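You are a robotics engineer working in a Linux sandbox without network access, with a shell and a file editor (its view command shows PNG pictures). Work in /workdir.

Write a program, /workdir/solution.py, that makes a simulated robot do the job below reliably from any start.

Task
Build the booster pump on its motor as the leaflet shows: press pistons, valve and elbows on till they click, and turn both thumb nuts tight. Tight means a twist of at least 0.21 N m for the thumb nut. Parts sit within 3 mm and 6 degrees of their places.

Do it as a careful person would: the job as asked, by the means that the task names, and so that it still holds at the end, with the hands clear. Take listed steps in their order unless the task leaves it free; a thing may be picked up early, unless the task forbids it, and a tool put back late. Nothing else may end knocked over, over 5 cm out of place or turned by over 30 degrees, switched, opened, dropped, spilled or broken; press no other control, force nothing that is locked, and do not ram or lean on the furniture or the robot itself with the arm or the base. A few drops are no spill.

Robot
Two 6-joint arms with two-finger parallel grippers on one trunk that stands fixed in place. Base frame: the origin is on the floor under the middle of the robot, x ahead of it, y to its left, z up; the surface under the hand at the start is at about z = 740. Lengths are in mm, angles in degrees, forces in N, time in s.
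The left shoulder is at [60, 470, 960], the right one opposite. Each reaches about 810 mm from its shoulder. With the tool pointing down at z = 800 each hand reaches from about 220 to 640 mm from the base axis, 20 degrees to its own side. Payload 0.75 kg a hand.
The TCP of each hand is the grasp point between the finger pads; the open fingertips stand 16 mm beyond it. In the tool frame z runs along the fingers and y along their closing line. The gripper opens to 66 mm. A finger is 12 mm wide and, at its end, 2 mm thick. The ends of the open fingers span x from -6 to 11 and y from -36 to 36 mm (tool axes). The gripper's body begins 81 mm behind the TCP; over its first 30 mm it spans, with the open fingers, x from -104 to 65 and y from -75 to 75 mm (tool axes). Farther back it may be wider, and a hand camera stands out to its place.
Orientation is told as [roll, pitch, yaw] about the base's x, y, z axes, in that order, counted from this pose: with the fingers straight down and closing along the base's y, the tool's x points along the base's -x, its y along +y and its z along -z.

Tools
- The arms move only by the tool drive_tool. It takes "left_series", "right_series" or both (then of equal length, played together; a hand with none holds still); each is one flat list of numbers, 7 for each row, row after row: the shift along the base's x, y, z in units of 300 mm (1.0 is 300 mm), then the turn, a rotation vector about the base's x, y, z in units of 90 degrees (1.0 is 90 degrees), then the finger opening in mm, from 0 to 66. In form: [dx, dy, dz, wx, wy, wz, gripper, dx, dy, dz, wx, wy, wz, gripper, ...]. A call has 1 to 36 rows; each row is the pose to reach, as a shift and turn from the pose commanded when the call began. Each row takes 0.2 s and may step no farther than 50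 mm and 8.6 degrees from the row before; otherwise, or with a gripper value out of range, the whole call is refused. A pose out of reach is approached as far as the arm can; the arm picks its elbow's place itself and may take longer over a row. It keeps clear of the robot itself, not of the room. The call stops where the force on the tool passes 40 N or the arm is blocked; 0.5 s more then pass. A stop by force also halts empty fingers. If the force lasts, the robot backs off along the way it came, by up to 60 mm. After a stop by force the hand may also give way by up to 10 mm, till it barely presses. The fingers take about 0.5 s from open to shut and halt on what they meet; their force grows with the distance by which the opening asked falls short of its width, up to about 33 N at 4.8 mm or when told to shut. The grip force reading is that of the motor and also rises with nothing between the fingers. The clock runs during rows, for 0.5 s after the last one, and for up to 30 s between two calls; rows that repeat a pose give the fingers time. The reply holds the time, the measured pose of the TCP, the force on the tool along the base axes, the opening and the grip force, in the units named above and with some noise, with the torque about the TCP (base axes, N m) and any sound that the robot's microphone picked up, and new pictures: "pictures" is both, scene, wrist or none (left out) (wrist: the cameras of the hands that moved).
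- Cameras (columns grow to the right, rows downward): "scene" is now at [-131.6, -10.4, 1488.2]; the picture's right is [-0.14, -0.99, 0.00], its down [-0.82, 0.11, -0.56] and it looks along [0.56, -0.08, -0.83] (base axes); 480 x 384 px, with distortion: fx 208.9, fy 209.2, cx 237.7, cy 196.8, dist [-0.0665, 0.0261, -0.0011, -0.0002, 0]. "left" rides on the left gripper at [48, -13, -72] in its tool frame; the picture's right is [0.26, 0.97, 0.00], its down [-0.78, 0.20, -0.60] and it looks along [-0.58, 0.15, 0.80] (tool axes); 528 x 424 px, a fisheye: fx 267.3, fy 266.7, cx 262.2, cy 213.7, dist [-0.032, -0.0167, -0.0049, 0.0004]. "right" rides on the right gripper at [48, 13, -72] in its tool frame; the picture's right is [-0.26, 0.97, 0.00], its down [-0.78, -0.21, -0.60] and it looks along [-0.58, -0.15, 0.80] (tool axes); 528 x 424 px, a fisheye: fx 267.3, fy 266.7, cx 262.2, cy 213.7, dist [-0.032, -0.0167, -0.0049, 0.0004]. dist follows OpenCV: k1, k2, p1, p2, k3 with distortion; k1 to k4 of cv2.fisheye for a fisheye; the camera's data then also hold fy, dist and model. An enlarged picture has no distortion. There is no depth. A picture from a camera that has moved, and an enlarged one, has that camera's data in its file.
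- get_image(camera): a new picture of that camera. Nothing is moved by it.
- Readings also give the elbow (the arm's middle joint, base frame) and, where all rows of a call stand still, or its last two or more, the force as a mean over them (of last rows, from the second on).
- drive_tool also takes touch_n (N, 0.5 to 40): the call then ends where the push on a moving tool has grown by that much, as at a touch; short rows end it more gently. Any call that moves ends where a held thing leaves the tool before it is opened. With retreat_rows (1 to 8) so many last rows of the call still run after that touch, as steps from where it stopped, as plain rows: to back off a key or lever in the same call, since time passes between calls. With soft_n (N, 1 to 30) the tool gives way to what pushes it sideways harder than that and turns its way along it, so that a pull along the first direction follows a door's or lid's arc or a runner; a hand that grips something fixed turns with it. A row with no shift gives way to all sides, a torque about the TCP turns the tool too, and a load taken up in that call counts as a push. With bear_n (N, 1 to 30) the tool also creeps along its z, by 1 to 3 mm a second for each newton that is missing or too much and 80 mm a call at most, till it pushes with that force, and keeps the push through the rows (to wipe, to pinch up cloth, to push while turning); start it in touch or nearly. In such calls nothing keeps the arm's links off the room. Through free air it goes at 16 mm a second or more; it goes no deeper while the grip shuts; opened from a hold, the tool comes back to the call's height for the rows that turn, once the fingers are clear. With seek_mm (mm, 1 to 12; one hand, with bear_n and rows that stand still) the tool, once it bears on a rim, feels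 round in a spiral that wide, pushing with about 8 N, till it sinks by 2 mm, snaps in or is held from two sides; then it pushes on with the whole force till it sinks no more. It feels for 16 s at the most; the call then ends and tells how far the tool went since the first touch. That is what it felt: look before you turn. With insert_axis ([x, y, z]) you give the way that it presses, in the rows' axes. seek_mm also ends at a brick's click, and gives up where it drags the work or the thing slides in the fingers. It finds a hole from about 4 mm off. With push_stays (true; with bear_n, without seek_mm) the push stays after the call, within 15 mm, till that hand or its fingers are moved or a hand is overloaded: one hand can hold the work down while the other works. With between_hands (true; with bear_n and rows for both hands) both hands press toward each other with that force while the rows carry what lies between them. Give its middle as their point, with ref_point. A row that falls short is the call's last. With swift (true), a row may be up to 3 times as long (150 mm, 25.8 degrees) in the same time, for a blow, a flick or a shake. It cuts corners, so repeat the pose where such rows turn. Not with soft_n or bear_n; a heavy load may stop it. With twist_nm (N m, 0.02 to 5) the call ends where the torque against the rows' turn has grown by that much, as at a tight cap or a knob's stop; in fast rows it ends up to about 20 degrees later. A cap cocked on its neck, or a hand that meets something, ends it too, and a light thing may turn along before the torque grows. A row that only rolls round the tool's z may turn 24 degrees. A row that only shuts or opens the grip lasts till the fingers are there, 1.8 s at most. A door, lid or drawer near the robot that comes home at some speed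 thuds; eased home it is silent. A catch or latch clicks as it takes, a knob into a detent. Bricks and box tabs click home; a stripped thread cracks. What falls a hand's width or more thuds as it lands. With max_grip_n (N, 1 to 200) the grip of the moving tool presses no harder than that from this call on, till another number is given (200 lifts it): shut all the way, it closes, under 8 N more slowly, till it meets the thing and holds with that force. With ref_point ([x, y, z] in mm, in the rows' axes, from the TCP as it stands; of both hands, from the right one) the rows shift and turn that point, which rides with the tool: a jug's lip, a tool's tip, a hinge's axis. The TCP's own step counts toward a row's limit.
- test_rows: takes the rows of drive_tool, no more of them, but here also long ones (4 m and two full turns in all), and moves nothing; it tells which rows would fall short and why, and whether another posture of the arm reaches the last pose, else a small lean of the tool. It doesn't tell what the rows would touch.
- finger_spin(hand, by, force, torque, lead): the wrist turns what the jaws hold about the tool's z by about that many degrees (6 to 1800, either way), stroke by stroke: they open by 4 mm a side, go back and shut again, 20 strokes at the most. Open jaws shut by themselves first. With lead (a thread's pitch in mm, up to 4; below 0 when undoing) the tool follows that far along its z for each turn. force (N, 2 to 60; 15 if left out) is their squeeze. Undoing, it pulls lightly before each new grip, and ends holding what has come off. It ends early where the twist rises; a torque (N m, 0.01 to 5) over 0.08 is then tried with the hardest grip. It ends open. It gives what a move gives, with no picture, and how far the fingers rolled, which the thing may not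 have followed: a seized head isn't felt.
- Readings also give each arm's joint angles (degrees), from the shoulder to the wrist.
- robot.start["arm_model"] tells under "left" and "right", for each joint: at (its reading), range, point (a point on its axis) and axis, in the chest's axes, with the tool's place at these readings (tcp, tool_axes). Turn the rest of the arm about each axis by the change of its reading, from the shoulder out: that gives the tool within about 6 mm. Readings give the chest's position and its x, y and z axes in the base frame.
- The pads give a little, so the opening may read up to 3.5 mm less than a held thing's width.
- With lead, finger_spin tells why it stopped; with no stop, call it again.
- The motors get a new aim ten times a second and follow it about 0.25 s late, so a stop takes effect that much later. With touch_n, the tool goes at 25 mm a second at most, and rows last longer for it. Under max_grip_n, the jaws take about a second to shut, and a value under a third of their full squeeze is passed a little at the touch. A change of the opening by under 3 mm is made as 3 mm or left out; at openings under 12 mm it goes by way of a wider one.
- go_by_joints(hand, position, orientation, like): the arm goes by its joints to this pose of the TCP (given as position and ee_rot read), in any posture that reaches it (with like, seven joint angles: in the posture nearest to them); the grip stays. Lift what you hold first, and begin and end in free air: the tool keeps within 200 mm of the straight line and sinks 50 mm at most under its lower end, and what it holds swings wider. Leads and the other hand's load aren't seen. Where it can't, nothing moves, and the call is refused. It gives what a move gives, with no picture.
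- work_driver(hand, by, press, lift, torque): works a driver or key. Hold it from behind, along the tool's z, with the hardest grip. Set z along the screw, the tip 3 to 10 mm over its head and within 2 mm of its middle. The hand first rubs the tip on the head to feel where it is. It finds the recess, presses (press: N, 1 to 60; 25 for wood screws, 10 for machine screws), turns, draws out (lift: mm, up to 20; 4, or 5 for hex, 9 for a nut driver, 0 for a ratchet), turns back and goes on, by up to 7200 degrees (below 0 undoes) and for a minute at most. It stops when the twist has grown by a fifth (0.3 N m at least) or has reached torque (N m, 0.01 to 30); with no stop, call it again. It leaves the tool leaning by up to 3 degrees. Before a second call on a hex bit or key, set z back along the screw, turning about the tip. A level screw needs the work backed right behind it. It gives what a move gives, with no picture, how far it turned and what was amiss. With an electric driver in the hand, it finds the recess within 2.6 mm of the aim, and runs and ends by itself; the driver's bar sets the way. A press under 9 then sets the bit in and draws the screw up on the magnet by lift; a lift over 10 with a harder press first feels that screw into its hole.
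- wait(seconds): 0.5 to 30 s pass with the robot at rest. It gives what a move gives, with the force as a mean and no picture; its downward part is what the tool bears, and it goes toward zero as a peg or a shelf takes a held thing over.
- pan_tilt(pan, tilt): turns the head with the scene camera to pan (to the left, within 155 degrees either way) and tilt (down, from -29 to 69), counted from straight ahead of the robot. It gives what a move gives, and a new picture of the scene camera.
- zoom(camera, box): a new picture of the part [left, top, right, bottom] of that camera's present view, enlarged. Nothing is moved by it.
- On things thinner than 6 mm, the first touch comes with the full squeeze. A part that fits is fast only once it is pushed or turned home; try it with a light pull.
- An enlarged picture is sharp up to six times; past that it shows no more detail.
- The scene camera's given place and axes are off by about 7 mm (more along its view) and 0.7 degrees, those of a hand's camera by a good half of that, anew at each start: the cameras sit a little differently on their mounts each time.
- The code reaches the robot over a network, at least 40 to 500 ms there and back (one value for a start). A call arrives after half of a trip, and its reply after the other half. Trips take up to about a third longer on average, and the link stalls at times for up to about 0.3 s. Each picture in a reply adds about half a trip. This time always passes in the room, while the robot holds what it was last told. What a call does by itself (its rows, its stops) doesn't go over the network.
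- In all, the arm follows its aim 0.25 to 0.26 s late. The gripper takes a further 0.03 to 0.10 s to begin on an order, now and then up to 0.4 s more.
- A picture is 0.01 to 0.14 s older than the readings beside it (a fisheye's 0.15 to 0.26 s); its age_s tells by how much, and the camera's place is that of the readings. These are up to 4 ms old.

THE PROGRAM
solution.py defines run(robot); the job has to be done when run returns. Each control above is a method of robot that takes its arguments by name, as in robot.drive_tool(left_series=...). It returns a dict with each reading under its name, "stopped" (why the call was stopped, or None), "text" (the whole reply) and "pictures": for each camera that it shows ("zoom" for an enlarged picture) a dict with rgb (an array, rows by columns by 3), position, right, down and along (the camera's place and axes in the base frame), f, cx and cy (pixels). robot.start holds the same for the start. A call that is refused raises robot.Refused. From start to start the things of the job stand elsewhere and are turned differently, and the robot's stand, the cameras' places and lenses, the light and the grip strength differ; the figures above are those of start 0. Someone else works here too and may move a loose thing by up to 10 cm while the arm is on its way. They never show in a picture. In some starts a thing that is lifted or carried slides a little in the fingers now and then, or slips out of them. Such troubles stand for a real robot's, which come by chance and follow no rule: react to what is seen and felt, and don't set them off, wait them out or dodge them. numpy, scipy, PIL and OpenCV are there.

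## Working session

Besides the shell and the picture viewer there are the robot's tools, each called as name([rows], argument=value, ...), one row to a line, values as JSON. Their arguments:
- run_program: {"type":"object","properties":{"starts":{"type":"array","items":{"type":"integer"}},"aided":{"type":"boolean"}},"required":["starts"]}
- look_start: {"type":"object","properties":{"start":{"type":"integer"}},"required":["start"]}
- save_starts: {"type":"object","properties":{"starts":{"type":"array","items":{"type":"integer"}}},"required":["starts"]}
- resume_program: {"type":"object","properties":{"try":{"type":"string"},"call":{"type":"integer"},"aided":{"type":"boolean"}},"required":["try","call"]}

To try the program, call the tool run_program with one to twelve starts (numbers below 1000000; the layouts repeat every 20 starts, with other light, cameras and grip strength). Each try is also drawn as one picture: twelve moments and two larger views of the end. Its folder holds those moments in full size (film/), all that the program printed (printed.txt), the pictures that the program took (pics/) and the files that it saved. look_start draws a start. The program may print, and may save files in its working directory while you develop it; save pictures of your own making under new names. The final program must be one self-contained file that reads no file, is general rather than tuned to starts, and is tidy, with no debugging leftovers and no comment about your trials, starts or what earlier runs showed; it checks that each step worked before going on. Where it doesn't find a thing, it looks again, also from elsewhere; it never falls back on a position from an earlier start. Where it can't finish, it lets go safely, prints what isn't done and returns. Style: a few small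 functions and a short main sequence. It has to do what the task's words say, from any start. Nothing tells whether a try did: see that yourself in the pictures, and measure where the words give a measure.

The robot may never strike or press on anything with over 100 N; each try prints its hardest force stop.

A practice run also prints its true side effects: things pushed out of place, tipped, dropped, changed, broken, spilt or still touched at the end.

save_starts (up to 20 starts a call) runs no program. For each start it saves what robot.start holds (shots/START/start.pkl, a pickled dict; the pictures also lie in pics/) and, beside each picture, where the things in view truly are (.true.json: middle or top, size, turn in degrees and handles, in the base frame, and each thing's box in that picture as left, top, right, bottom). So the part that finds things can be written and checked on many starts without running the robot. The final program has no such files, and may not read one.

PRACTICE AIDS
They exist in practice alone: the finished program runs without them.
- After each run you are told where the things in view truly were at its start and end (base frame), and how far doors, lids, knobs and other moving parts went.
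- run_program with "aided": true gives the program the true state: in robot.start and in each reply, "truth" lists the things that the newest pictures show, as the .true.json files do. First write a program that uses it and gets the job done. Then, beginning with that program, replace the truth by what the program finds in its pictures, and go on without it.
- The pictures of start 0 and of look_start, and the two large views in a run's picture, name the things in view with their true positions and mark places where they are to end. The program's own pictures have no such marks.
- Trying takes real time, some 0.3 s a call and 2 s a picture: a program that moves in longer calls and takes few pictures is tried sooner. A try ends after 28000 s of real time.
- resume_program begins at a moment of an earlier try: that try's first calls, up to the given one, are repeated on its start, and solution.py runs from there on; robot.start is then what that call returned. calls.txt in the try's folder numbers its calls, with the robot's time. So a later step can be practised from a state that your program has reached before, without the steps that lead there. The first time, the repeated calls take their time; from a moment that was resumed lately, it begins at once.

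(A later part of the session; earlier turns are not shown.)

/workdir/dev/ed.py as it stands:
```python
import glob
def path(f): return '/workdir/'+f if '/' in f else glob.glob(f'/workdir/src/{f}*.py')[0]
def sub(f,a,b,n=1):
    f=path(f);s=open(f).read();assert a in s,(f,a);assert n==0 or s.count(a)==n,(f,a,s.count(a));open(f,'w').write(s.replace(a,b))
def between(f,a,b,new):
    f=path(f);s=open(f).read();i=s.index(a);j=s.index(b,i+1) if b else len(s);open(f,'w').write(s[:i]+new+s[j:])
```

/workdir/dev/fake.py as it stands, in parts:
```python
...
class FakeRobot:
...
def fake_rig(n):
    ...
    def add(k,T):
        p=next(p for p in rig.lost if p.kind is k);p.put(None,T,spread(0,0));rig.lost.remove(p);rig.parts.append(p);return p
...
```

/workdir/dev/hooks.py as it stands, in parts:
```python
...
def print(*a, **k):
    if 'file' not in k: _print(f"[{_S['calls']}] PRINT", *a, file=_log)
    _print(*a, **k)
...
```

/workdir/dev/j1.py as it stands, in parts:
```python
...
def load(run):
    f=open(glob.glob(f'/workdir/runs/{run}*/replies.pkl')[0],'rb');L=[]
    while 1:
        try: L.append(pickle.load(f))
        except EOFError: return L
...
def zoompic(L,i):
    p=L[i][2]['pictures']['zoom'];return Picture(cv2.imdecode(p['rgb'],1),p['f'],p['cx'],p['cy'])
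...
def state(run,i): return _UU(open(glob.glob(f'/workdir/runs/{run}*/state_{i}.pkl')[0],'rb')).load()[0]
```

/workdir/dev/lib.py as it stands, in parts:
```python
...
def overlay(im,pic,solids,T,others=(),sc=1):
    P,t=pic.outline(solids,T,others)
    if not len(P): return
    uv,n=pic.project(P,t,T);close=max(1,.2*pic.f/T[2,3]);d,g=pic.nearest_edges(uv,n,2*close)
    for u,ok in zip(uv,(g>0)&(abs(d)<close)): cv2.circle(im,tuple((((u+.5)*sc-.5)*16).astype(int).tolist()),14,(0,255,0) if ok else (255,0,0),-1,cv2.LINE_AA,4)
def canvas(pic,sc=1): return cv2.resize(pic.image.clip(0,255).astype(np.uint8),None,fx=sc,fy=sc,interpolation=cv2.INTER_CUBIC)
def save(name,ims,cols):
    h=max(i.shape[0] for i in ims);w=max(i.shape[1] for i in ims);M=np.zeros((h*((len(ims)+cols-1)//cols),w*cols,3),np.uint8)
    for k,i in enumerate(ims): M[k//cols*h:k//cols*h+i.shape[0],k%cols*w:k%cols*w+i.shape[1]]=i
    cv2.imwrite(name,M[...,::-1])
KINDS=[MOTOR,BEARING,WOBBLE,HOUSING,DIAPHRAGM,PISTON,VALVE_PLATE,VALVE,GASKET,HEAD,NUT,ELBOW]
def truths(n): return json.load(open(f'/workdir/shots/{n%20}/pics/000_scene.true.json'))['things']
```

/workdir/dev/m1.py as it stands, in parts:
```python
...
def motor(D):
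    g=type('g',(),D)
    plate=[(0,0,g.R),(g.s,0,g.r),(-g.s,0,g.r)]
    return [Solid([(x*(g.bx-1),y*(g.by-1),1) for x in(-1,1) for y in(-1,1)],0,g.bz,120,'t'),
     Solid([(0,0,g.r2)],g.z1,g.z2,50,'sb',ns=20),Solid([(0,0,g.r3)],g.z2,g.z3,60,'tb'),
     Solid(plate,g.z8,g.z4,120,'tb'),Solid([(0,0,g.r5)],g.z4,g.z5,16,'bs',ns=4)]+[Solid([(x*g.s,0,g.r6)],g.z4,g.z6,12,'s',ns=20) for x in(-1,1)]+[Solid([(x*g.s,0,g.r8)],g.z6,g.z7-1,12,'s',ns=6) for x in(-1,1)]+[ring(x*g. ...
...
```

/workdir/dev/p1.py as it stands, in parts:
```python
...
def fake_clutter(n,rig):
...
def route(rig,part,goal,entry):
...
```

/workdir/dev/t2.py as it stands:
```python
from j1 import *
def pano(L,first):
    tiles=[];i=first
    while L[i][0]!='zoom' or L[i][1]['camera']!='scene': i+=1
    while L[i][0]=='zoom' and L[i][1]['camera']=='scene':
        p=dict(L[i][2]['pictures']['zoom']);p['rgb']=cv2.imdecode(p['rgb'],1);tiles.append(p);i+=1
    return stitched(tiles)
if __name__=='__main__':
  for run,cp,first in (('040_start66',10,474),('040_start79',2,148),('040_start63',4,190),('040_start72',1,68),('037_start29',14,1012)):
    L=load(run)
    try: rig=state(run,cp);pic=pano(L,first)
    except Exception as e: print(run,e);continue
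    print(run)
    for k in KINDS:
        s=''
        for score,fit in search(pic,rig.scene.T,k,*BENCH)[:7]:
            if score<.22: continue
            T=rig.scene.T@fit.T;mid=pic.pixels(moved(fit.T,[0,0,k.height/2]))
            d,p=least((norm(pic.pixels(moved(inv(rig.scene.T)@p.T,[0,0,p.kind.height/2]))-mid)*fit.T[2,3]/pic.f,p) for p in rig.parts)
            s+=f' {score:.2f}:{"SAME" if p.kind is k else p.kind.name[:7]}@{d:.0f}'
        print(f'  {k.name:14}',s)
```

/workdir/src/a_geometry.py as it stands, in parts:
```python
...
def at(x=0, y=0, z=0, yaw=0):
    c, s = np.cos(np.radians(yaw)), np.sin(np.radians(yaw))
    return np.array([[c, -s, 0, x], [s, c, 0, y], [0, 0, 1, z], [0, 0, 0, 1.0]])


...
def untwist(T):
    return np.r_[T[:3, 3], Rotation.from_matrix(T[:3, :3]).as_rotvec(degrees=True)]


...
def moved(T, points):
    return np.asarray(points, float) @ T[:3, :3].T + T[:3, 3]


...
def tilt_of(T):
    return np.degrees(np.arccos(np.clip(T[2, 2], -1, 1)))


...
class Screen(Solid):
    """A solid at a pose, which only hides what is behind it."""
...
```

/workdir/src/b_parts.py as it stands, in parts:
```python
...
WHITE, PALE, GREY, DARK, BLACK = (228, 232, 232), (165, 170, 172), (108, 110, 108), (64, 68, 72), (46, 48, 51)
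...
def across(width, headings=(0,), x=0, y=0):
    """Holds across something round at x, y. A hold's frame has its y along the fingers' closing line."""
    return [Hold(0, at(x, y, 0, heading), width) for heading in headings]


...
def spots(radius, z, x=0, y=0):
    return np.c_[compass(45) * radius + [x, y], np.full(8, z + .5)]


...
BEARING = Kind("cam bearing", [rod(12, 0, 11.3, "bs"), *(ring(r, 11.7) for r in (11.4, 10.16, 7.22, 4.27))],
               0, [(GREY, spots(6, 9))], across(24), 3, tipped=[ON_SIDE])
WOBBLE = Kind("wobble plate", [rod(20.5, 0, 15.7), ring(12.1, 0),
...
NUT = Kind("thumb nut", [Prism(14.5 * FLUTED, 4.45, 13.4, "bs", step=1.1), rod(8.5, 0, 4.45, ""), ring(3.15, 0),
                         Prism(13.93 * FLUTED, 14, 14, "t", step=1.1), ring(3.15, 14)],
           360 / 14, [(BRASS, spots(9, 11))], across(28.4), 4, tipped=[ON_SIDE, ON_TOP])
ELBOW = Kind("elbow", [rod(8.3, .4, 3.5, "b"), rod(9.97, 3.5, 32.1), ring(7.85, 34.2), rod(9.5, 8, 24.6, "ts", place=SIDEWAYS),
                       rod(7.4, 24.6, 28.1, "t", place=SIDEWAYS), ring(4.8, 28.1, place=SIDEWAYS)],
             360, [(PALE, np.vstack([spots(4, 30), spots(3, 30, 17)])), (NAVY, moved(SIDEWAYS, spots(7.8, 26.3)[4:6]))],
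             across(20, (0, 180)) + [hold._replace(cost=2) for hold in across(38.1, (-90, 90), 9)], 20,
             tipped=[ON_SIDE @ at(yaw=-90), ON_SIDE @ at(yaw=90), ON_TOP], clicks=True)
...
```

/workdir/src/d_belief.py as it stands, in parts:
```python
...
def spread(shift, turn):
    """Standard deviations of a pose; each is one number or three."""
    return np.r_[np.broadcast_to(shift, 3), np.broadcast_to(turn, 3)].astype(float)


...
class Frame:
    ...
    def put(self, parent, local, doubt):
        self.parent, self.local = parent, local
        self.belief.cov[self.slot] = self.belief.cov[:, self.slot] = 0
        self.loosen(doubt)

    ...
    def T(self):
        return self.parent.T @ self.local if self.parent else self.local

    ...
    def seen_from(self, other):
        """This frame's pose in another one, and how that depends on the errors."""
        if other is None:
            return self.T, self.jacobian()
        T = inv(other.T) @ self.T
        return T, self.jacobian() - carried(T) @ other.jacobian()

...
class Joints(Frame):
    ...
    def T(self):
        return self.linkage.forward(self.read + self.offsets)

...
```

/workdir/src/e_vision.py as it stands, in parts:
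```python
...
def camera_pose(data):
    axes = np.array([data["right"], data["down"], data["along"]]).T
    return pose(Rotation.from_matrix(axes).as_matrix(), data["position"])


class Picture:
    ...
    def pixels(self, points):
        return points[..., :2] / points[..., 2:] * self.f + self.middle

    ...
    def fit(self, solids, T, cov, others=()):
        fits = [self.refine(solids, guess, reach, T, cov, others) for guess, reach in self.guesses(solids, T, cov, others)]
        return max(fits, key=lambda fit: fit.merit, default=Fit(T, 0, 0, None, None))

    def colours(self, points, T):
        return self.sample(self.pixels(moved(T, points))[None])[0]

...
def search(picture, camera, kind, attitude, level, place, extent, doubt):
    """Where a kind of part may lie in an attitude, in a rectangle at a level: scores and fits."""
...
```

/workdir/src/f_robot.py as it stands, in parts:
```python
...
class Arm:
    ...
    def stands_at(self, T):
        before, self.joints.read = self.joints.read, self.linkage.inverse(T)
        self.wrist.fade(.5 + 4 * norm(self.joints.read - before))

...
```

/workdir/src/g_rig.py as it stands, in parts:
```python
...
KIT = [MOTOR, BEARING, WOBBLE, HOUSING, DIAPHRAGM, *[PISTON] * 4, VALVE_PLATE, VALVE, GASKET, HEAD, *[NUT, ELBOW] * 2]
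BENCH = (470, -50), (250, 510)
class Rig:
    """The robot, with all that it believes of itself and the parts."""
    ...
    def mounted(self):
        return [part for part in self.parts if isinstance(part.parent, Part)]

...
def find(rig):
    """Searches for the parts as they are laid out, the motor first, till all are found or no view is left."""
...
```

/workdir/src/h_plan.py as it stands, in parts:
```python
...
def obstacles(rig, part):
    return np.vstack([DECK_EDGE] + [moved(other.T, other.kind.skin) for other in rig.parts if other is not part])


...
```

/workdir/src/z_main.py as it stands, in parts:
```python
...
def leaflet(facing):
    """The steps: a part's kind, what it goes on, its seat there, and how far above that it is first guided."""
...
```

```bash
cd /workdir; cat dev/lib.py dev/fake.py dev/p1.py dev/f1.py; ls runs; df -h /workdir /tmp | tail -2
```

```text
import glob,pickle,json,sys,time,os
from PIL import Image
for _f in sorted(glob.glob('/workdir/src/*.py')): exec(compile(open(_f).read(),_f,'exec'))
np.set_printoptions(precision=2,suppress=True,linewidth=200)
def loadpic(f):
    f=f.rsplit('.',1)[0];p=json.load(open(f+'.json'));p['rgb']=np.array(Image.open(f+'.png').convert('RGB'));return p
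def overlay(im,pic,solids,T,others=(),sc=1):
    P,t=pic.outline(solids,T,others)
    if not len(P): return
    uv,n=pic.project(P,t,T);close=max(1,.2*pic.f/T[2,3]);d,g=pic.nearest_edges(uv,n,2*close)
    for u,ok in zip(uv,(g>0)&(abs(d)<close)): cv2.circle(im,tuple((((u+.5)*sc-.5)*16).astype(int).tolist()),14,(0,255,0) if ok else (255,0,0),-1,cv2.LINE_AA,4)
def canvas(pic,sc=1): return cv2.resize(pic.image.clip(0,255).astype(np.uint8),None,fx=sc,fy=sc,interpolation=cv2.INTER_CUBIC)
def save(name,ims,cols):
    h=max(i.shape[0] for i in ims);w=max(i.shape[1] for i in ims);M=np.zeros((h*((len(ims)+cols-1)//cols),w*cols,3),np.uint8)
    for k,i in enumerate(ims): M[k//cols*h:k//cols*h+i.shape[0],k%cols*w:k%cols*w+i.shape[1]]=i
    cv2.imwrite(name,M[...,::-1])
KINDS=[MOTOR,BEARING,WOBBLE,HOUSING,DIAPHRAGM,PISTON,VALVE_PLATE,VALVE,GASKET,HEAD,NUT,ELBOW]
def truths(n): return json.load(open(f'/workdir/shots/{n%20}/pics/000_scene.true.json'))['things']
from lib import *
class FakeRobot:
    def __init__(s,n): s.start=pickle.load(open(f'/workdir/shots/{n}/start.pkl','rb'))
NAMES={k.name:k for k in KINDS};NAMES['pump motor']=MOTOR;NAMES['pump elbow']=ELBOW
def all_things(n):
    T={}
    for c in ('scene','left','right'):
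        for t in json.load(open(f'/workdir/shots/{n}/pics/000_{c}.true.json'))['things']: T[(t['name'],tuple(t['centre']))]=t
    return list(T.values())
def true_pose(t):
    k=NAMES[t['name']];T=at(*t['centre'][:2],TABLE_Z+k.stands,t['yaw'])
    return T@at(-9.8) if k is ELBOW else T
REF=None
def fake_rig(n):
    rig=Rig(FakeRobot(n));things=all_things(n)
    things.sort(key=lambda t:KINDS.index(NAMES[t['name']]))
    def add(k,T):
        p=next(p for p in rig.lost if p.kind is k);p.put(None,T,spread(0,0));rig.lost.remove(p);rig.parts.append(p);return p
    for t in things:
        if any(p.kind is NAMES[t['name']] for p in rig.lost): e=add(NAMES[t['name']],true_pose(t))
    if rig.lost: add(ELBOW,e.T@at(58,30))
    assert not rig.lost
    return rig
from fake import *
def fake_clutter(n,rig):
    # mat between the trays, from the low-res start picture with the arms ignored
    pts=grid(rig.motor.T[:2,3],280,5);bad=np.zeros(len(pts),bool)
    h=next(p for p in rig.parts if p.kind is HOUSING);w=next(p for p in rig.parts if p.kind is BEARING)
    for T,c,half in ((h.T,(61,-50),(128,112)),(w.T,(48,-27),(135,118))):
        q=moved(inv(T),np.c_[pts,np.zeros(len(pts))])[:,:2]-c
        bad|=(abs(q)<half).all(1)
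    bad|=pts[:,0]<(h.T[0,3]+w.T[0,3])/2-85
    bad|=pts[:,0]>rig.motor.T[0,3]+20
    q=moved(inv(rig.motor.T),np.c_[pts,np.zeros(len(pts))])[:,:2];bad|=(abs(q)<(80,60)).all(1)
    return pts[bad]
def route(rig,part,goal,entry):
    s=''
    try:
        for _ in range(5):
            g,pl=plan_route(rig,part,goal,entry)
            s+=f'{g.arm.side[0]}{180-tilt_of(g.T):.0f}'+(f'w{g.width:.0f}' if part.kind is ELBOW else '')
            if pl is None: break
            part.put(None,pl,spread(0,0));s+='>' if is_upright(pl) else '~'
    except Trouble: s+='NONE'
    return s
if __name__=='__main__':
  names=sys.argv[1].split(',')
  for n in map(int,sys.argv[2:] or range(20)):
    rig=fake_rig(n);s=f'{n:2}';rig.clutter=fake_clutter(n,rig);t0=time.time()
    for kind,on,seat,entry in leaflet(0):
        part=next(p for p in rig.parts if p.kind is kind and p.parent is None);sup=next(p for p in rig.parts if p.kind is on)
        do=any(kind.name.startswith(x) for x in names)
        if do: s+=f' {kind.name[:2]}:'+route(rig,part,sup.T@seat,entry)
        part.put(sup,seat,spread(0,0))
        if kind is NUT and do:
            arm,g,h=plan_turning(rig,part);s+=f'[{arm.side[0]}{np.ptp(h):.0f}/{180-tilt_of(g):.0f}]'
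    print(s,f'{time.time()-t0:.0f}s',flush=True)
# found vs truth at the start; and where picks really were
from lib import *
import re
for run in sys.argv[1:]:
  for d in sorted(glob.glob(f'/workdir/runs/{run}*')):
    n=int(d.split('start')[-1]);tr=truths(n);out=[]
    for l in open(d+'/log.txt'):
        m=re.match(r'\[(\d+)\] found (\w+) (.*) \((\S+) (\S+) (\S+)\) \((\S+)\)',l)
        if m:
            p=np.array([float(m[4]),float(m[5])]);c=[norm(p-t['centre'][:2]) for t in tr if m[3] in t['name']]
            if not c or min(c)>7: out.append(f"[{m[1]}] {m[3]} {p} off {min(c,default=-1):.0f}")
    print(d.split('/')[-1],out)
002_start0
003_start0
004_start0
005_start0
006_start0
007_start1
007_start12
007_start17
007_start19
007_start2
007_start5
007_start7
007_start9
008_start0
009_start0
010_start0
011_start0
012_start0
013_start0
014_start0
015_start0
016_start0
017_start0
018_start0
019_start0
020_start0
021_start0
022_start0
023_start0
024_start0
025_start0
026_start0
027_start0
028_start0
029_start0
030_start0
031_start0
032_start0
033_start0
034_start0
035_start0
036_start0
036_start12
036_start5
036_start8
037_start20
037_start26
037_start29
037_start32
038_start0
039_start21
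039_start35
039_start46
039_start52
040_start63
040_start66
040_start72
040_start79
/dev/vda        252G  4.7G   77G   6% /
/dev/vda        252G  4.7G   77G   6% /
```

```bash
cd /workdir; cat > dev/t5.py <<'E'
# replay of the first search
from j1 import *
class Replay:
    class Refused(Exception): pass
    def __init__(s,L,i=1):
        s.L=L;s.i=i;s.start=s.dec(L[0][2])
    def dec(s,o):
        o=dict(o);o['pictures']={k:{**p,'rgb':cv2.imdecode(p['rgb'],1)} for k,p in o['pictures'].items()};return o
    def __getattr__(s,name):
        def f(**kw):
            if s.L[s.i][0]!=name: raise StopIteration(f'{s.i} {name} vs {s.L[s.i][0]}')
            s.i+=1;return s.dec(s.L[s.i-1][2])
        return f
if __name__=='__main__':
  import lib
  _search=lib.search;SC={}
  def search2(*a):
    r=_search(*a);SC[a[2].name]=sorted([s for s,f in r],reverse=True);return r
  lib.search=search2
  for run in sys.argv[1:]:
    L=load(run);rig=Rig(Replay(L));t0=time.time();n=int(run.split('start')[1])
    try: find(rig)
    except (StopIteration,RuntimeError) as e: print('  more views wanted',[p.kind.name for p in rig.lost])
    tr=truths(n);out=[]
    for p in rig.parts:
        c=[norm(p.T[:2,3]-t['centre'][:2]) for t in tr if p.kind.name in t['name']]
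        if not c or min(c)>(16 if p.kind is ELBOW else 7): out.append(f'{p.kind.name} {p.T[:2,3].round()} off {min(c,default=-1):.0f}')
    cnt=lambda k:KIT.count(k)
    print(run,f'{time.time()-t0:.0f}s label {rig.label:.1f}',out,' '.join(f'{k.name[:3]} {SC[k.name][cnt(k)-1]:.2f}' for k in KINDS),flush=True)
E
(dev/py t5.py 036_start0 036_start12 036_start5 036_start8 037_start20 037_start26 037_start29 037_start32 > /tmp/a.txt 2>&1 &) ; dev/py t5.py 039_start21 039_start35 039_start46 039_start52 040_start63 040_start66 040_start72 040_start79; sleep 5; cat /tmp/a.txt
```

```text
039_start21 31s label 2.1 ['motor [428.  14.] off 10', 'head gasket [456. 204.] off 10', 'valve plate [475. 307.] off 9', 'drive housing [350. 330.] off 9', 'wobble plate [ 502. -311.] off 9', 'thumb nut [ 359. -367.] off 8', 'diaphragm [331. 227.] off 9', 'piston [ 309. -364.] off 8', 'elbow [ 453. -362.] off 66', 'cam bearing [ 366. -263.] off 9', 'pump head [ 477. -234.] off 9', 'piston [ 313. -312.] off 8', 'outlet valve [ 369. -211.] off 8', 'thumb nut [ 363. -315.] off 8', 'piston [ 320. -208.] off 8', 'piston [ 316. -260.] off 9'] mot 0.76 cam 0.79 wob 0.95 dri 0.95 dia 0.85 pis 0.69 val 0.95 out 0.75 hea 0.95 pum 0.78 thu 0.83 elb 0.80
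039_start35 27s label -3.2 ['motor [541. -23.] off 9', 'valve plate [612. 291.] off 9', 'head gasket [601. 188.] off 9', 'drive housing [487. 305.] off 9', 'thumb nut [ 519. -399.] off 8', 'thumb nut [ 515. -347.] off 8', 'wobble plate [ 653. -324.] off 8', 'diaphragm [475. 201.] off 8', 'piston [ 462. -300.] off 8', 'outlet valve [ 508. -244.] off 7', 'pump head [ 617. -252.] off 8', 'cam bearing [ 512. -296.] off 7', 'piston [ 459. -248.] off 7', 'elbow [ 578. -325.] off 17', 'elbow [ 612. -381.] off 52'] mot 0.75 cam 0.74 wob 0.80 dri 0.92 dia 0.79 pis 0.74 val 0.96 out 0.78 hea 0.94 pum 0.76 thu 0.86 elb 0.48
039_start46 29s label -3.6 ['head gasket [609. 226.] off 7', 'valve plate [607. 330.] off 7', 'wobble plate [ 625. -306.] off 12', 'piston [ 436. -320.] off 10', 'piston [ 437. -268.] off 9', 'piston [ 436. -372.] off 11', 'thumb nut [ 486. -372.] off 12', 'thumb nut [ 486. -320.] off 11', 'pump head [ 595. -232.] off 11', 'piston [ 437. -216.] off 9', 'outlet valve [ 486. -215.] off 10', 'cam bearing [ 487. -268.] off 10', 'elbow [ 580. -360.] off 62'] mot 0.82 cam 0.71 wob 0.90 dri 0.94 dia 0.86 pis 0.79 val 0.96 out 0.77 hea 0.96 pum 0.80 thu 0.82 elb 0.70
039_start52 29s label 2.5 ['motor [509. -71.] off 11', 'head gasket [545. 231.] off 11', 'drive housing [423. 340.] off 11', 'wobble plate [ 592. -306.] off 11', 'valve plate [549. 335.] off 11', 'thumb nut [ 452. -366.] off 12', 'piston [ 402. -365.] off 12', 'piston [ 404. -313.] off 11', 'piston [ 409. -209.] off 11', 'thumb nut [ 454. -315.] off 12', 'diaphragm [419. 235.] off 11', 'piston [ 407. -261.] off 11', 'outlet valve [ 458. -210.] off 12', 'pump head [ 566. -231.] off 12', 'elbow [ 545. -359.] off 56', 'cam bearing [ 457. -263.] off 11'] mot 0.74 cam 0.62 wob 0.92 dri 0.93 dia 0.80 pis 0.78 val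 0.92 out 0.77 hea 0.97 pum 0.74 thu 0.80 elb 0.74
040_start63 28s label -1.8 ['elbow [ 502. -362.] off 56'] mot 0.67 cam 0.71 wob 0.90 dri 0.95 dia 0.83 pis 0.77 val 0.95 out 0.82 hea 0.92 pum 0.80 thu 0.89 elb 0.67
040_start66 31s label -3.6 ['motor [506. -46.] off 8', 'drive housing [471. 327.] off 9', 'valve plate [598. 332.] off 9', 'head gasket [602. 228.] off 9', 'wobble plate [ 625. -302.] off 9', 'thumb nut [ 488. -371.] off 10', 'thumb nut [ 487. -319.] off 9', 'diaphragm [475. 223.] off 9', 'piston [ 439. -372.] off 10', 'pump head [ 594. -229.] off 9', 'piston [ 437. -268.] off 9', 'outlet valve [ 486. -214.] off 10', 'piston [ 438. -320.] off 9', 'piston [ 436. -215.] off 9', 'cam bearing [ 487. -267.] off 9', 'elbow [ 581. -357.] off 60'] mot 0.78 cam 0.71 wob 0.91 dri 0.95 dia 0.81 pis 0.72 val 0.94 out 0.74 hea 0.93 pum 0.76 thu 0.88 elb 0.68
040_start72 29s label 2.4 ['motor [509. -76.] off 12', 'wobble plate [ 590. -313.] off 16', 'piston [ 401. -316.] off 15', 'piston [ 398. -368.] off 16', 'valve plate [556. 329.] off 8', 'drive housing [429. 335.] off 7', 'head gasket [550. 225.] off 9', 'piston [ 404. -264.] off 14', 'thumb nut [ 448. -371.] off 17', 'elbow [ 542. -364.] off 61', 'piston [ 407. -212.] off 14', 'thumb nut [ 451. -319.] off 16', 'outlet valve [ 457. -215.] off 14', 'pump head [ 564. -237.] off 16', 'diaphragm [424. 231.] off 9', 'cam bearing [ 746. -255.] off 279'] mot 0.61 cam 0.50 wob 0.91 dri 0.87 dia 0.72 pis 0.75 val 0.88 out 0.73 hea 0.84 pum 0.72 thu 0.73 elb 0.76
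040_start79 30s label -5.8 ['motor [ 517. -141.] off 9', 'head gasket [528. 129.] off 8', 'piston [ 405. -455.] off 13', 'thumb nut [ 454. -452.] off 14', 'thumb nut [ 452. -400.] off 12', 'piston [ 398. -299.] off 12', 'wobble plate [ 589. -380.] off 12', 'piston [ 403. -403.] off 12', 'pump head [ 556. -307.] off 11', 'diaphragm [402. 123.] off 8', 'piston [ 400. -351.] off 11', 'outlet valve [ 447. -296.] off 12', 'cam bearing [ 450. -349.] off 11', 'elbow [ 547. -436.] off 49', 'elbow [ 514. -380.] off 17'] mot 0.81 cam 0.70 wob 0.86 dri 0.94 dia 0.79 pis 0.79 val 0.94 out 0.75 hea 0.95 pum 0.84 thu 0.88 elb 0.53
036_start0 28s label -3.2 ['elbow [ 446. -341.] off 60'] mot 0.69 cam 0.65 wob 0.89 dri 0.91 dia 0.76 pis 0.75 val 0.89 out 0.70 hea 0.97 pum 0.71 thu 0.86 elb 0.65
036_start12 26s label 2.1 ['motor [524. -62.] off 7', 'drive housing [439. 348.] off 9', 'valve plate [566. 344.] off 10', 'head gasket [561. 239.] off 9', 'diaphragm [435. 244.] off 8', 'elbow [ 559. -351.] off 56'] mot 0.70 cam 0.70 wob 0.68 dri 0.94 dia 0.82 pis 0.58 val 0.94 out 0.67 hea 0.90 pum 0.65 thu 0.68 elb 0.62
036_start5 35s label 4.8 ['motor [536.  -7.] off 12', 'drive housing [454. 338.] off 13', 'valve plate [580. 335.] off 14', 'wobble plate [ 614. -315.] off 11', 'head gasket [577. 231.] off 13', 'elbow [ 566. -367.] off 68', 'piston [ 425. -319.] off 11', 'piston [ 428. -267.] off 11', 'thumb nut [ 472. -374.] off 11', 'thumb nut [ 475. -322.] off 11', 'piston [ 423. -371.] off 11', 'outlet valve [ 480. -217.] off 11', 'pump head [ 588. -240.] off 12', 'piston [ 431. -215.] off 12', 'diaphragm [451. 234.] off 13', 'cam bearing [ 478. -270.] off 11'] mot 0.59 cam 0.52 wob 0.83 dri 0.96 dia 0.54 pis 0.59 val 0.88 out 0.63 hea 0.80 pum 0.63 thu 0.69 elb 0.73
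036_start8 30s label 1.0 ['elbow [ 439. -409.] off 59'] mot 0.70 cam 0.73 wob 0.85 dri 0.93 dia 0.74 pis 0.70 val 0.90 out 0.73 hea 0.85 pum 0.81 thu 0.83 elb 0.54
037_start20 30s label -3.2 ['motor [411.   2.] off 13', 'valve plate [451. 331.] off 15', 'drive housing [325. 329.] off 14', 'wobble plate [ 492. -294.] off 12', 'head gasket [452. 226.] off 14', 'thumb nut [ 355. -364.] off 10', 'thumb nut [ 354. -312.] off 10', 'pump head [ 460. -220.] off 11', 'piston [ 304. -313.] off 10', 'piston [ 302. -261.] off 10', 'piston [ 301. -209.] off 11', 'diaphragm [326. 225.] off 13', 'piston [ 305. -366.] off 10', 'elbow [ 448. -349.] off 68', 'outlet valve [ 351. -207.] off 11', 'cam bearing [ 353. -260.] off 11'] mot 0.62 cam 0.69 wob 0.91 dri 0.92 dia 0.74 pis 0.74 val 0.93 out 0.70 hea 0.89 pum 0.81 thu 0.88 elb 0.72
037_start26 30s label -3.6 ['elbow [ 590. -350.] off 58'] mot 0.78 cam 0.66 wob 0.89 dri 0.95 dia 0.72 pis 0.82 val 0.93 out 0.80 hea 0.69 pum 0.77 thu 0.87 elb 0.58
037_start29 25s label -4.5 ['motor [431. -34.] off 8', 'wobble plate [ 489. -315.] off 9', 'thumb nut [ 350. -320.] off 9', 'piston [ 300. -317.] off 9', 'thumb nut [ 346. -372.] off 9', 'piston [ 303. -265.] off 9', 'piston [ 297. -369.] off 10', 'piston [ 307. -213.] off 9', 'pump head [ 463. -239.] off 9', 'outlet valve [ 356. -216.] off 9', 'elbow [ 440. -366.] off 65', 'cam bearing [ 353. -268.] off 9'] mot 0.77 cam 0.60 wob 0.92 dri 0.96 dia 0.78 pis 0.78 val 0.94 out 0.76 hea 0.88 pum 0.76 thu 0.85 elb 0.71
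037_start32 27s label 2.5 ['motor [528. -60.] off 12', 'valve plate [568. 345.] off 12', 'drive housing [441. 349.] off 11', 'head gasket [564. 241.] off 12', 'piston [ 425. -303.] off 12', 'wobble plate [ 613. -296.] off 12', 'thumb nut [ 472. -356.] off 12', 'piston [ 423. -355.] off 12', 'diaphragm [438. 245.] off 11', 'thumb nut [ 474. -304.] off 12', 'piston [ 427. -251.] off 12', 'piston [ 429. -198.] off 12', 'outlet valve [ 478. -200.] off 12', 'pump head [ 586. -220.] off 12', 'cam bearing [ 477. -252.] off 12', 'elbow [ 538. -289.] off 19', 'elbow [ 566. -348.] off 57'] mot 0.78 cam 0.72 wob 0.82 dri 0.94 dia 0.80 pis 0.75 val 0.94 out 0.74 hea 0.92 pum 0.72 thu 0.76 elb 0.59
```

```bash
cd /workdir; cat > /tmp/x.py <<'E'
from t2 import *
ims=[]
for run in ('040_start72','036_start5','039_start21','037_start29'):
    L=load(run);pic=pano(L,1);cam=camera_pose(L[0][2]['pictures']['scene'])
    r=sorted(search(pic,cam,BEARING,np.eye(4),744,*BENCH,spread(4,(1,1,5))),key=lambda e:-e[0])[:4]
    print(run,[(round(s,2),round(f.share,2),(cam@f.T)[:2,3].round(),np.median(pic.colours(BEARING.paint[0][1],f.T),0).round()) for s,f in r])
    for s,f in r:
        im=canvas(pic);u=pic.pixels(moved(f.T,[0,0,6])).astype(int);c=np.pad(im,((40,40),(40,40),(0,0)))[u[1]:u[1]+80,u[0]:u[0]+80]
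        ims.append(cv2.resize(c,None,fx=3,fy=3,interpolation=cv2.INTER_CUBIC))
save('/tmp/m.png',ims,4)
E
dev/py /tmp/x.py
```

```text
040_start72 [(np.float64(0.51), np.float64(0.81), array([ 443., -263.]), array([64., 68., 72.], dtype=float32)), (np.float64(0.45), np.float64(0.46), array([ 725., -250.]), array([111., 116., 112.], dtype=float32)), (np.float64(0.44), np.float64(0.58), array([ 560., -220.]), array([ 82.,  92., 102.], dtype=float32)), (np.float64(0.41), np.float64(0.54), array([ 557., -253.]), array([ 80.,  90., 100.], dtype=float32))]
036_start5 [(np.float64(0.53), np.float64(0.79), array([ 486., -275.]), array([68., 77., 82.], dtype=float32)), (np.float64(0.38), np.float64(0.45), array([748., -84.]), array([117., 130., 130.], dtype=float32)), (np.float64(0.35), np.float64(0.44), array([743., 159.]), array([86., 96., 97.], dtype=float32)), (np.float64(0.33), np.float64(0.51), array([ 608., -231.]), array([ 84., 101., 113.], dtype=float32))]
039_start21 [(np.float64(0.77), np.float64(0.84), array([ 376., -264.]), array([101., 106., 108.], dtype=float32)), (np.float64(0.51), np.float64(0.55), array([706., 227.]), array([100., 103., 102.], dtype=float32)), (np.float64(0.49), np.float64(0.55), array([ 497., -257.]), array([106., 114., 119.], dtype=float32)), (np.float64(0.45), np.float64(0.52), array([ 499., -222.]), array([107., 117., 126.], dtype=float32))]
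037_start29 [(np.float64(0.59), np.float64(0.81), array([ 345., -268.]), array([72., 75., 77.], dtype=float32)), (np.float64(0.48), np.float64(0.54), array([771., 110.]), array([87., 89., 88.], dtype=float32)), (np.float64(0.45), np.float64(0.52), array([637., 109.]), array([84., 86., 85.], dtype=float32)), (np.float64(0.44), np.float64(0.45), array([ 634., -133.]), array([115., 117., 111.], dtype=float32))]
```

View /tmp/m.png

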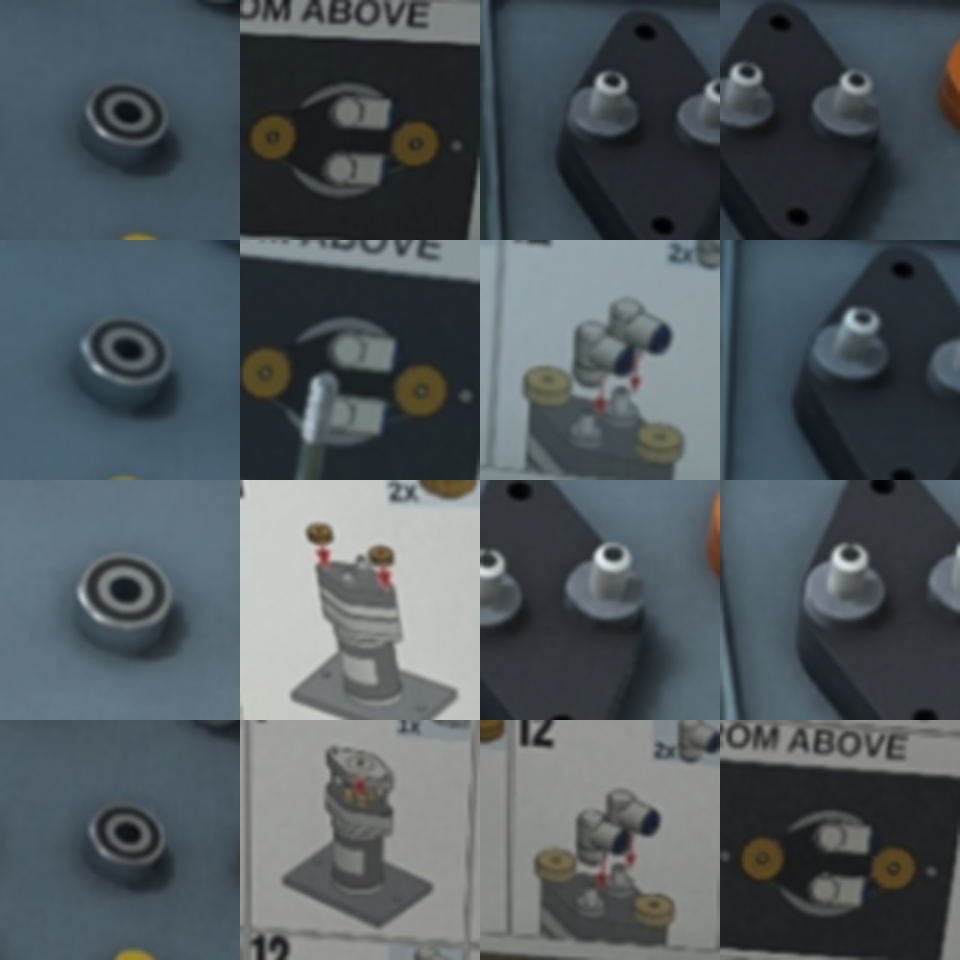

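```bash
cd /workdir; cat > /tmp/e.py <<'E'
from ed import *
sub('b','0, [(GREY, spots(6, 9))], across(24)','0, [(GREY, spots(5.7, 11.2)), (BLACK, spots(8.7, 11.2))], across(24)')
E
dev/py /tmp/e.py; cat > /tmp/x.py <<'E'
from t2 import *
for run in sys.argv[1:]:
    L=load(run);pic=pano(L,1);cam=camera_pose(L[0][2]['pictures']['scene'])
    r=sorted(search(pic,cam,BEARING,np.eye(4),744,*BENCH,spread(4,(1,1,5))),key=lambda e:-e[0])[:3]
    print(run,*(f"{s:.2f}/{f.share:.2f} {(cam@f.T)[:2,3].round()}" for s,f in r),[np.median(pic.colours(p[1],r[0][1].T),0).round() for p in BEARING.paint])
E
(dev/py /tmp/x.py 036_start0 036_start12 036_start5 036_start8 037_start20 037_start26 037_start29 037_start32 > /tmp/a.txt 2>&1 &) ; dev/py /tmp/x.py 039_start21 039_start35 039_start46 039_start52 040_start63 040_start66 040_start72 040_start79; sleep 3; cat /tmp/a.txt
```

```text
039_start21 0.80/0.84 [ 376. -264.] 0.34/0.55 [ 497. -257.] 0.32/0.46 [686. 147.] [array([127., 132., 133.], dtype=float32), array([46., 49., 52.], dtype=float32)]
039_start35 0.72/0.80 [ 527. -291.] 0.34/0.55 [ 650. -236.] 0.33/0.54 [ 642. -233.] [array([117., 120., 119.], dtype=float32), array([62., 65., 65.], dtype=float32)]
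039_start46 0.77/0.80 [ 480. -270.] 0.38/0.61 [ 596. -254.] 0.37/0.49 [758.  11.] [array([125., 127., 128.], dtype=float32), array([45., 48., 49.], dtype=float32)]
039_start52 0.77/0.81 [ 466. -267.] 0.39/0.53 [762.  -4.] 0.38/0.55 [764.  79.] [array([105., 112., 112.], dtype=float32), array([41., 46., 46.], dtype=float32)]
040_start63 0.75/0.79 [ 397. -267.] 0.36/0.56 [ 517. -225.] 0.36/0.49 [659.  89.] [array([115., 119., 114.], dtype=float32), array([49., 52., 49.], dtype=float32)]
040_start66 0.72/0.79 [ 492. -261.] 0.34/0.52 [ 587. -354.] 0.31/0.54 [ 611. -209.] [array([127., 133., 129.], dtype=float32), array([51., 55., 54.], dtype=float32)]
040_start72 0.70/0.80 [ 443. -263.] 0.39/0.53 [719. -10.] 0.38/0.62 [ 565. -221.] [array([ 92.,  97., 100.], dtype=float32), array([32., 35., 38.], dtype=float32)]
040_start79 0.74/0.79 [ 447. -356.] 0.35/0.55 [ 562. -301.] 0.35/0.54 [ 568. -303.] [array([122., 121., 118.], dtype=float32), array([56., 55., 54.], dtype=float32)]
036_start0 0.70/0.78 [ 351. -257.] 0.34/0.48 [ 773. -115.] 0.34/0.57 [ 464. -202.] [array([102., 111., 112.], dtype=float32), array([46., 53., 55.], dtype=float32)]
036_start12 0.70/0.85 [ 487. -257.] 0.39/0.54 [ 763. -104.] 0.37/0.57 [779.   8.] [array([142., 147., 154.], dtype=float32), array([58., 63., 69.], dtype=float32)]
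036_start5 0.66/0.79 [ 485. -274.] 0.31/0.44 [742. 159.] 0.29/0.48 [742.  48.] [array([ 93., 104., 109.], dtype=float32), array([37., 44., 49.], dtype=float32)]
036_start8 0.70/0.83 [ 341. -317.] 0.37/0.57 [ 458. -267.] 0.37/0.57 [ 462. -268.] [array([132., 126., 120.], dtype=float32), array([52., 48., 44.], dtype=float32)]
037_start20 0.83/0.88 [ 346. -254.] 0.37/0.50 [645. 147.] 0.36/0.50 [765. 150.] [array([ 98., 101.,  99.], dtype=float32), array([36., 38., 38.], dtype=float32)]
037_start26 0.82/0.85 [ 509. -256.] 0.38/0.55 [ 635. -206.] 0.37/0.55 [ 629. -204.] [array([107., 109., 106.], dtype=float32), array([50., 51., 49.], dtype=float32)]
037_start29 0.75/0.81 [ 345. -268.] 0.40/0.54 [771. 110.] 0.38/0.52 [636. 108.] [array([ 97., 100., 102.], dtype=float32), array([36., 38., 40.], dtype=float32)]
037_start32 0.72/0.79 [ 477. -251.] 0.39/0.50 [ 755. -100.] 0.36/0.54 [762.  88.] [array([131., 133., 134.], dtype=float32), array([57., 59., 62.], dtype=float32)]
```

```bash
cd /workdir; cat > /tmp/x.py <<'E'
from t2 import *
L=load('040_start66');rig=state('040_start66',10);pic=pano(L,474);cam=rig.scene.T
for k in KINDS[1:]:
    t0=time.time();s=''
    for att in k.attitudes:
        r=sorted(search(pic,cam,k,att,744,*BENCH,spread(6,8)),key=lambda e:-e[0])[:3]
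        s+=f' | t{tilt_of(att):.0f} '+' '.join(f"{sc:.2f}/{f.share:.2f}{(cam@f.T)[:3,3].round().astype(int)}" for sc,f in r if sc>.25)
    print(f'{k.name:12} {time.time()-t0:.0f}s',s,flush=True)
print([(p.kind.name,p.T[:3,3].round().astype(int).tolist()) for p in rig.parts if p.parent is None])
E
dev/py /tmp/x.py
```

```text
cam bearing  6s  | t0 0.41/0.61[759 110 761] 0.40/0.61[769 112 752] 0.33/0.53[ 634 -212  727] | t90 0.52/0.76[518 -50 755] 0.51/0.76[ 744 -257  761] 0.49/0.71[519 -26 756]
wobble plate 11s  | t0  | t90  | t180 
drive housing 2s  | t0 0.49/0.50[648 -49 745] 0.48/0.49[645 -49 748] 0.48/0.49[644 -51 746]
diaphragm    3s  | t0 0.54/0.57[ 624 -224  739] 0.53/0.56[ 618 -223  745] 0.53/0.56[ 613 -221  750]
piston       5s  | t0  | t90 0.27/0.50[ 508 -349  750] 0.25/0.48[ 511 -364  751] | t180 
valve plate  2s  | t0 0.38/0.42[625 -47 754] 0.30/0.40[636 -33 755] 0.30/0.33[653 -61 745]
outlet valve 5s  | t0 0.31/0.43[664 -46 745] 0.30/0.41[659 -46 750] 0.29/0.40[658 -46 751] | t115 0.42/0.55[653 -44 754] 0.38/0.49[651 -42 754] 0.37/0.52[659 -45 749]
head gasket  2s  | t0 0.78/0.99[608 172 744] 0.51/0.59[609 172 743] 0.39/0.51[609 172 742]
pump head    4s  | t0 0.77/0.87[ 603 -218  746] 0.77/0.87[ 606 -219  744] 0.76/0.86[ 607 -219  742]
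thumb nut    7s  | t0 0.90/0.95[ 501 -362  743] 0.89/0.94[ 498 -360  747] 0.89/0.93[ 500 -362  745] | t90 0.65/0.68[ 509 -314  758] 0.63/0.66[ 507 -316  761] 0.61/0.64[ 510 -368  759] | t180 0.77/0.84[ 511 -315  747] 0.76/0.87[ 513 -368  747] 0.75/0.83[ 508 -313  751]
elbow        14s  | t0 0.71/0.88[ 564 -291  742] 0.71/0.88[ 595 -348  743] 0.70/0.87[ 563 -290  743] | t90 0.33/0.63[ 584 -355  751] 0.33/0.63[ 582 -354  753] 0.30/0.55[730  12 755] | t90 0.29/0.49[ 651 -364  752] 0.27/0.54[ 579 -360  756] 0.26/0.49[779 102 757] | t180 0.32/0.59[724 -56 779] 0.29/0.53[764  12 777] 0.29/0.77[ 593 -347  779]
[('motor', [516, -36, 851]), ('head gasket', [609, 238, 752]), ('thumb nut', [500, -361, 744]), ('thumb nut', [499, -309, 744]), ('pump head', [606, -218, 744]), ('elbow', [562, -290, 744]), ('elbow', [594, -347, 744])]
```

```bash
cd /workdir; grep -nE "^\[(67[5-9]|68[0-9])\]" runs/040_start63/log.txt | cut -c1-200; ls runs/040_start63/state*
```

```text
1152:[675] L t1028 n2 tips (399.8 28.1 918.0) F (-3.9 -1.5 -1.0) M -0.09 g 54.1 q (53 45 44 -3 94 157) {'max_grip_n': 200}
1153:[676] L t1029 n4 Fingers to (399.8 28.1 948.0) err (20.8 10.4 4.2) rot (-0.5 -1.7 3.4) F (-4.0 6.1 -2.1) M -0.02 g 53.5 q (51 46 35 -4 99 159) 
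1154:[678] L t1037 n33 Fingers to (380.0 470.0 990.0) err (-1.9 -5.7 4.5) rot (-2.2 1.4 0.1) F (2.7 -0.3 1.6) M -0.02 g 66.0 q (1 -12 113 -2 73 8) 
1155:[678] -- tighten
1156:[679] R t1044 n20 Fingers to (330.0 -103.9 1022.0) err (-2.1 -1.0 -5.7) rot (-0.6 0.6 0.2) F (-2.5 -1.5 -0.9) M 0.0 g 65.7 q (56 -5 109 -4 38 -1) 
1157:[680]   fit p680 right motor         BAD sh 0.25 me 0.22 n 396 d (-5.6 -4.5 -0.8 -0.1 0.1 -1.2) sd (3.2 3.2 0.8 0.2 0.2 2.1) 0.3s
1158:[681]   fit p681 right motor         BAD sh 0.20 me 0.19 n 308 d (6.5 7.0 0.3 0.0 -0.0 -2.5) sd (5.9 5.9 0.8 0.2 0.2 4.1) 0.3s
1159:[682]   fit p682 right motor         BAD sh 0.26 me 0.22 n 624 d (-35.8 -27.1 -0.4 -0.1 -0.0 -7.5) sd (16.1 16.1 0.8 0.2 0.2 11.3) 0.3s
1160:[682] PRINT Trouble: the motor is not where it was.
1161:[682] -- stand_back
1162:[683] R t1051 n19 Fingers to (380.0 -470.0 990.0) err (2.4 -0.6 4.1) rot (-0.4 -0.9 -0.4) F (3.3 0.2 0.9) M -0.03 g 65.7 q (2 -13 114 -2 67 -5) 
1163:[683] -- tighten
1164:[684] R t1057 n19 Fingers to (330.0 -103.9 1022.0) err (-1.1 -1.5 -5.6) rot (-0.7 0.7 0.2) F (-1.5 -2.3 -0.4) M -0.03 g 65.7 q (56 -5 109 -4 38 -2) 
1165:[685]   fit p685 right motor         BAD sh 0.29 me 0.24 n 629 d (-39.3 -29.4 0.2 0.0 -0.1 -13.9) sd (16.1 16.1 0.8 0.2 0.2 11.3) 0.3s
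1166:[686]   fit p686 right motor         BAD sh 0.25 me 0.21 n 626 d (-36.3 -30.4 0.1 -0.0 -0.1 -1.9) sd (16.9 16.9 0.8 0.2 0.2 11.8) 0.3s
1167:[687]   fit p687 right motor         BAD sh 0.26 me 0.23 n 649 d (-48.2 -40.7 -0.2 0.0 0.1 -0.8) sd (22.6 22.6 0.8 0.2 0.2 15.8) 0.3s
1168:[687] PRINT Trouble: the motor is not where it was.
1169:[687] -- stand_back
1170:[688] R t1063 n19 Fingers to (380.0 -470.0 990.0) err (2.5 -0.6 4.0) rot (-0.5 -0.9 -0.2) F (3.5 -0.3 0.0) M 0.0 g 65.7 q (2 -13 114 -2 67 -5) 
1171:[688] -- tighten
1172:[689] R t1070 n19 Fingers to (330.0 -103.9 1022.0) err (-1.0 -2.0 -6.4) rot (-0.6 0.8 -0.0) F (-1.7 -1.8 -1.0) M 0.02 g 65.7 q (56 -5 109 -4 38 -2) 
runs/040_start63/state_0.pkl
runs/040_start63/state_1.pkl
runs/040_start63/state_10.pkl
runs/040_start63/state_11.pkl
runs/040_start63/state_12.pkl
runs/040_start63/state_2.pkl
runs/040_start63/state_3.pkl
runs/040_start63/state_4.pkl
runs/040_start63/state_5.pkl
runs/040_start63/state_6.pkl
runs/040_start63/state_7.pkl
runs/040_start63/state_8.pkl
runs/040_start63/state_9.pkl
```

```bash
cd /workdir; cat > /tmp/y.py <<'E'
from p1 import *
rnd=np.random.default_rng(1)
for n in map(int,sys.argv[1:]):
    rig=fake_rig(n);rig.clutter=fake_clutter(n,rig);s=f'{n}';t0=time.time();seen=set()
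    for kind,on,seat,entry in leaflet(0):
        part=next(p for p in rig.parts if p.kind is kind and p.parent is None);sup=next(p for p in rig.parts if p.kind is on)
        home=part.T
        if kind not in seen:
          for att in kind.attitudes[1:]:
            for rep in range(2):
                while 1:
                    xy=home[:2,3]+rnd.uniform(0,.7)*(rig.motor.T-home)[:2,3]+rnd.normal(0,20,2)
                    if norm(obstacles(rig,part)[:,:2]-xy,axis=1).min()>kind.radius+12: break
                part.put(None,at(*xy,744,rnd.uniform(0,360))@att,spread(0,0));part.strayed=True
                s+=f' {kind.name[:2]}{tilt_of(att):.0f}:'+route(rig,part,sup.T@seat,entry)
        seen.add(kind)
        part.put(sup,seat,spread(0,0))
    print(s,f'{time.time()-t0:.0f}s',flush=True)
E
(dev/py /tmp/y.py 0 5 17 > /tmp/a.txt 2>&1 &); dev/py /tmp/y.py 8 12 19; sleep 20; cat /tmp/a.txt
```

```text
8 ca90:r55 ca90:r50 wo90:r55 wo90:r105~l40 wo180:r145~r40 wo180:r145~r40 pi90:r65 pi90:r50 pi180:NONE pi180:NONE ou115:NONE ou115:NONE th90:r40 th90:r75 th180:NONE th180:NONE el90:r105w38~l45w38 el90:r55w38>r10w20 el90:r45w38 el90:r40w38 el180:NONE el180:r140w38~r45w38 285s
12 ca90:r50 ca90:r50 wo90:r55 wo90:r40 wo180:NONE wo180:r145~l70 pi90:r45 pi90:r45 pi180:NONE pi180:NONE ou115:NONE ou115:NONE th90:r105~l45 th90:r70 th180:NONE th180:NONE el90:r75w38 el90:r125w38~l80w38~r60w38 el90:NONE el90:r105w38~l60w38 el180:r140w38~l60w38 el180:r140w38~l60w38 169s
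Still running in the background as job /tmp/bash_jobs.1000/e2e29d46e2b2 (pid 11146).
```

```bash
cd /workdir; cat /tmp/a.txt; kill -- -$(cat /tmp/bash_jobs.1000/e2e29d46e2b2/pid) 2>/dev/null; pkill -f /tmp/y.py; cat > /tmp/x.py <<'E'
from t2 import *
L=load('040_start63');rig=state('040_start63',12)
motor=rig.motor;arm=rig.right;ims=[]
nut=next(p for p in rig.parts if p.kind is NUT);nut.put(motor,at(-42,0,62),spread(1,1))
for i,sh in ((682,15),(685,15),(686,20)):
    p=L[i][2]['pictures']['zoom'];arm.stands_at(camera_pose(p)@inv(arm.mount));pic=zoompic(L,i)
    T,H=motor.seen_from(arm.camera);riders=rig.mounted()
    solids=motor.solids+[Screen(s,inv(motor.T)@q.T) for q in riders for s in q.solids]
    for d in (sh,):
        cov=H@rig.belief.cov@H.T+np.diag(spread((d,d,.3),(.1,.1,.5*d))**2)
        t0=time.time();fit=pic.fit(solids,T,cov,[])
        print(i,fit.share,fit.merit,untwist(inv(T)@fit.T),time.time()-t0)
        im=canvas(pic);overlay(im,pic,solids,fit.T);ims.append(im)
save('/tmp/m.png',ims[:2],2)
E
dev/py /tmp/x.py
```

```text
0 ca90:r55 ca90:r60 wo90:r45 wo90:r45 wo180:r145~r65 wo180:r145~r65 pi90:r65 pi90:l60 pi180:NONE pi180:NONE ou115:NONE ou115:NONE th90:r40 th90:r40 th180:NONE th180:NONE el90:r55w38>l25w20 el90:r55w38>l25w20 el90:r40w38>r15w38 el90:r125w38~l45w38 el180:r140w38~l45w38 el180:r140w38~l45w38 341s
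5 ca90:r50 ca90:r60 wo90:r55 wo90:r65 wo180:r145~l45 wo180:r145~l45 pi90:r45 pi90:l50 pi180:NONE pi180:NONE ou115:NONE ou115:NONE th90:r65 th90:r45 th180:NONE th180:NONE el90:r40w38>r45w20 el90:r85w38~r55w38>r45w20 el90:r115w38~l50w38 el90:r70w38 el180:r140w38~l50w38 el180:NONE 207s
682 0.771978021978022 0.7383251256470899 [-23.91 -29.04  -0.82  -0.01  -0.1   -4.86] 0.22882843017578125
685 0.4765840220385675 0.4384370836894106 [-27.76 -33.99  -0.57  -0.12  -0.04  -4.74] 0.22654986381530762
686 0.39204545454545453 0.36919231269196107 [-26.05 -37.84   0.42  -0.01  -0.02   3.49] 0.2777981758117676
```

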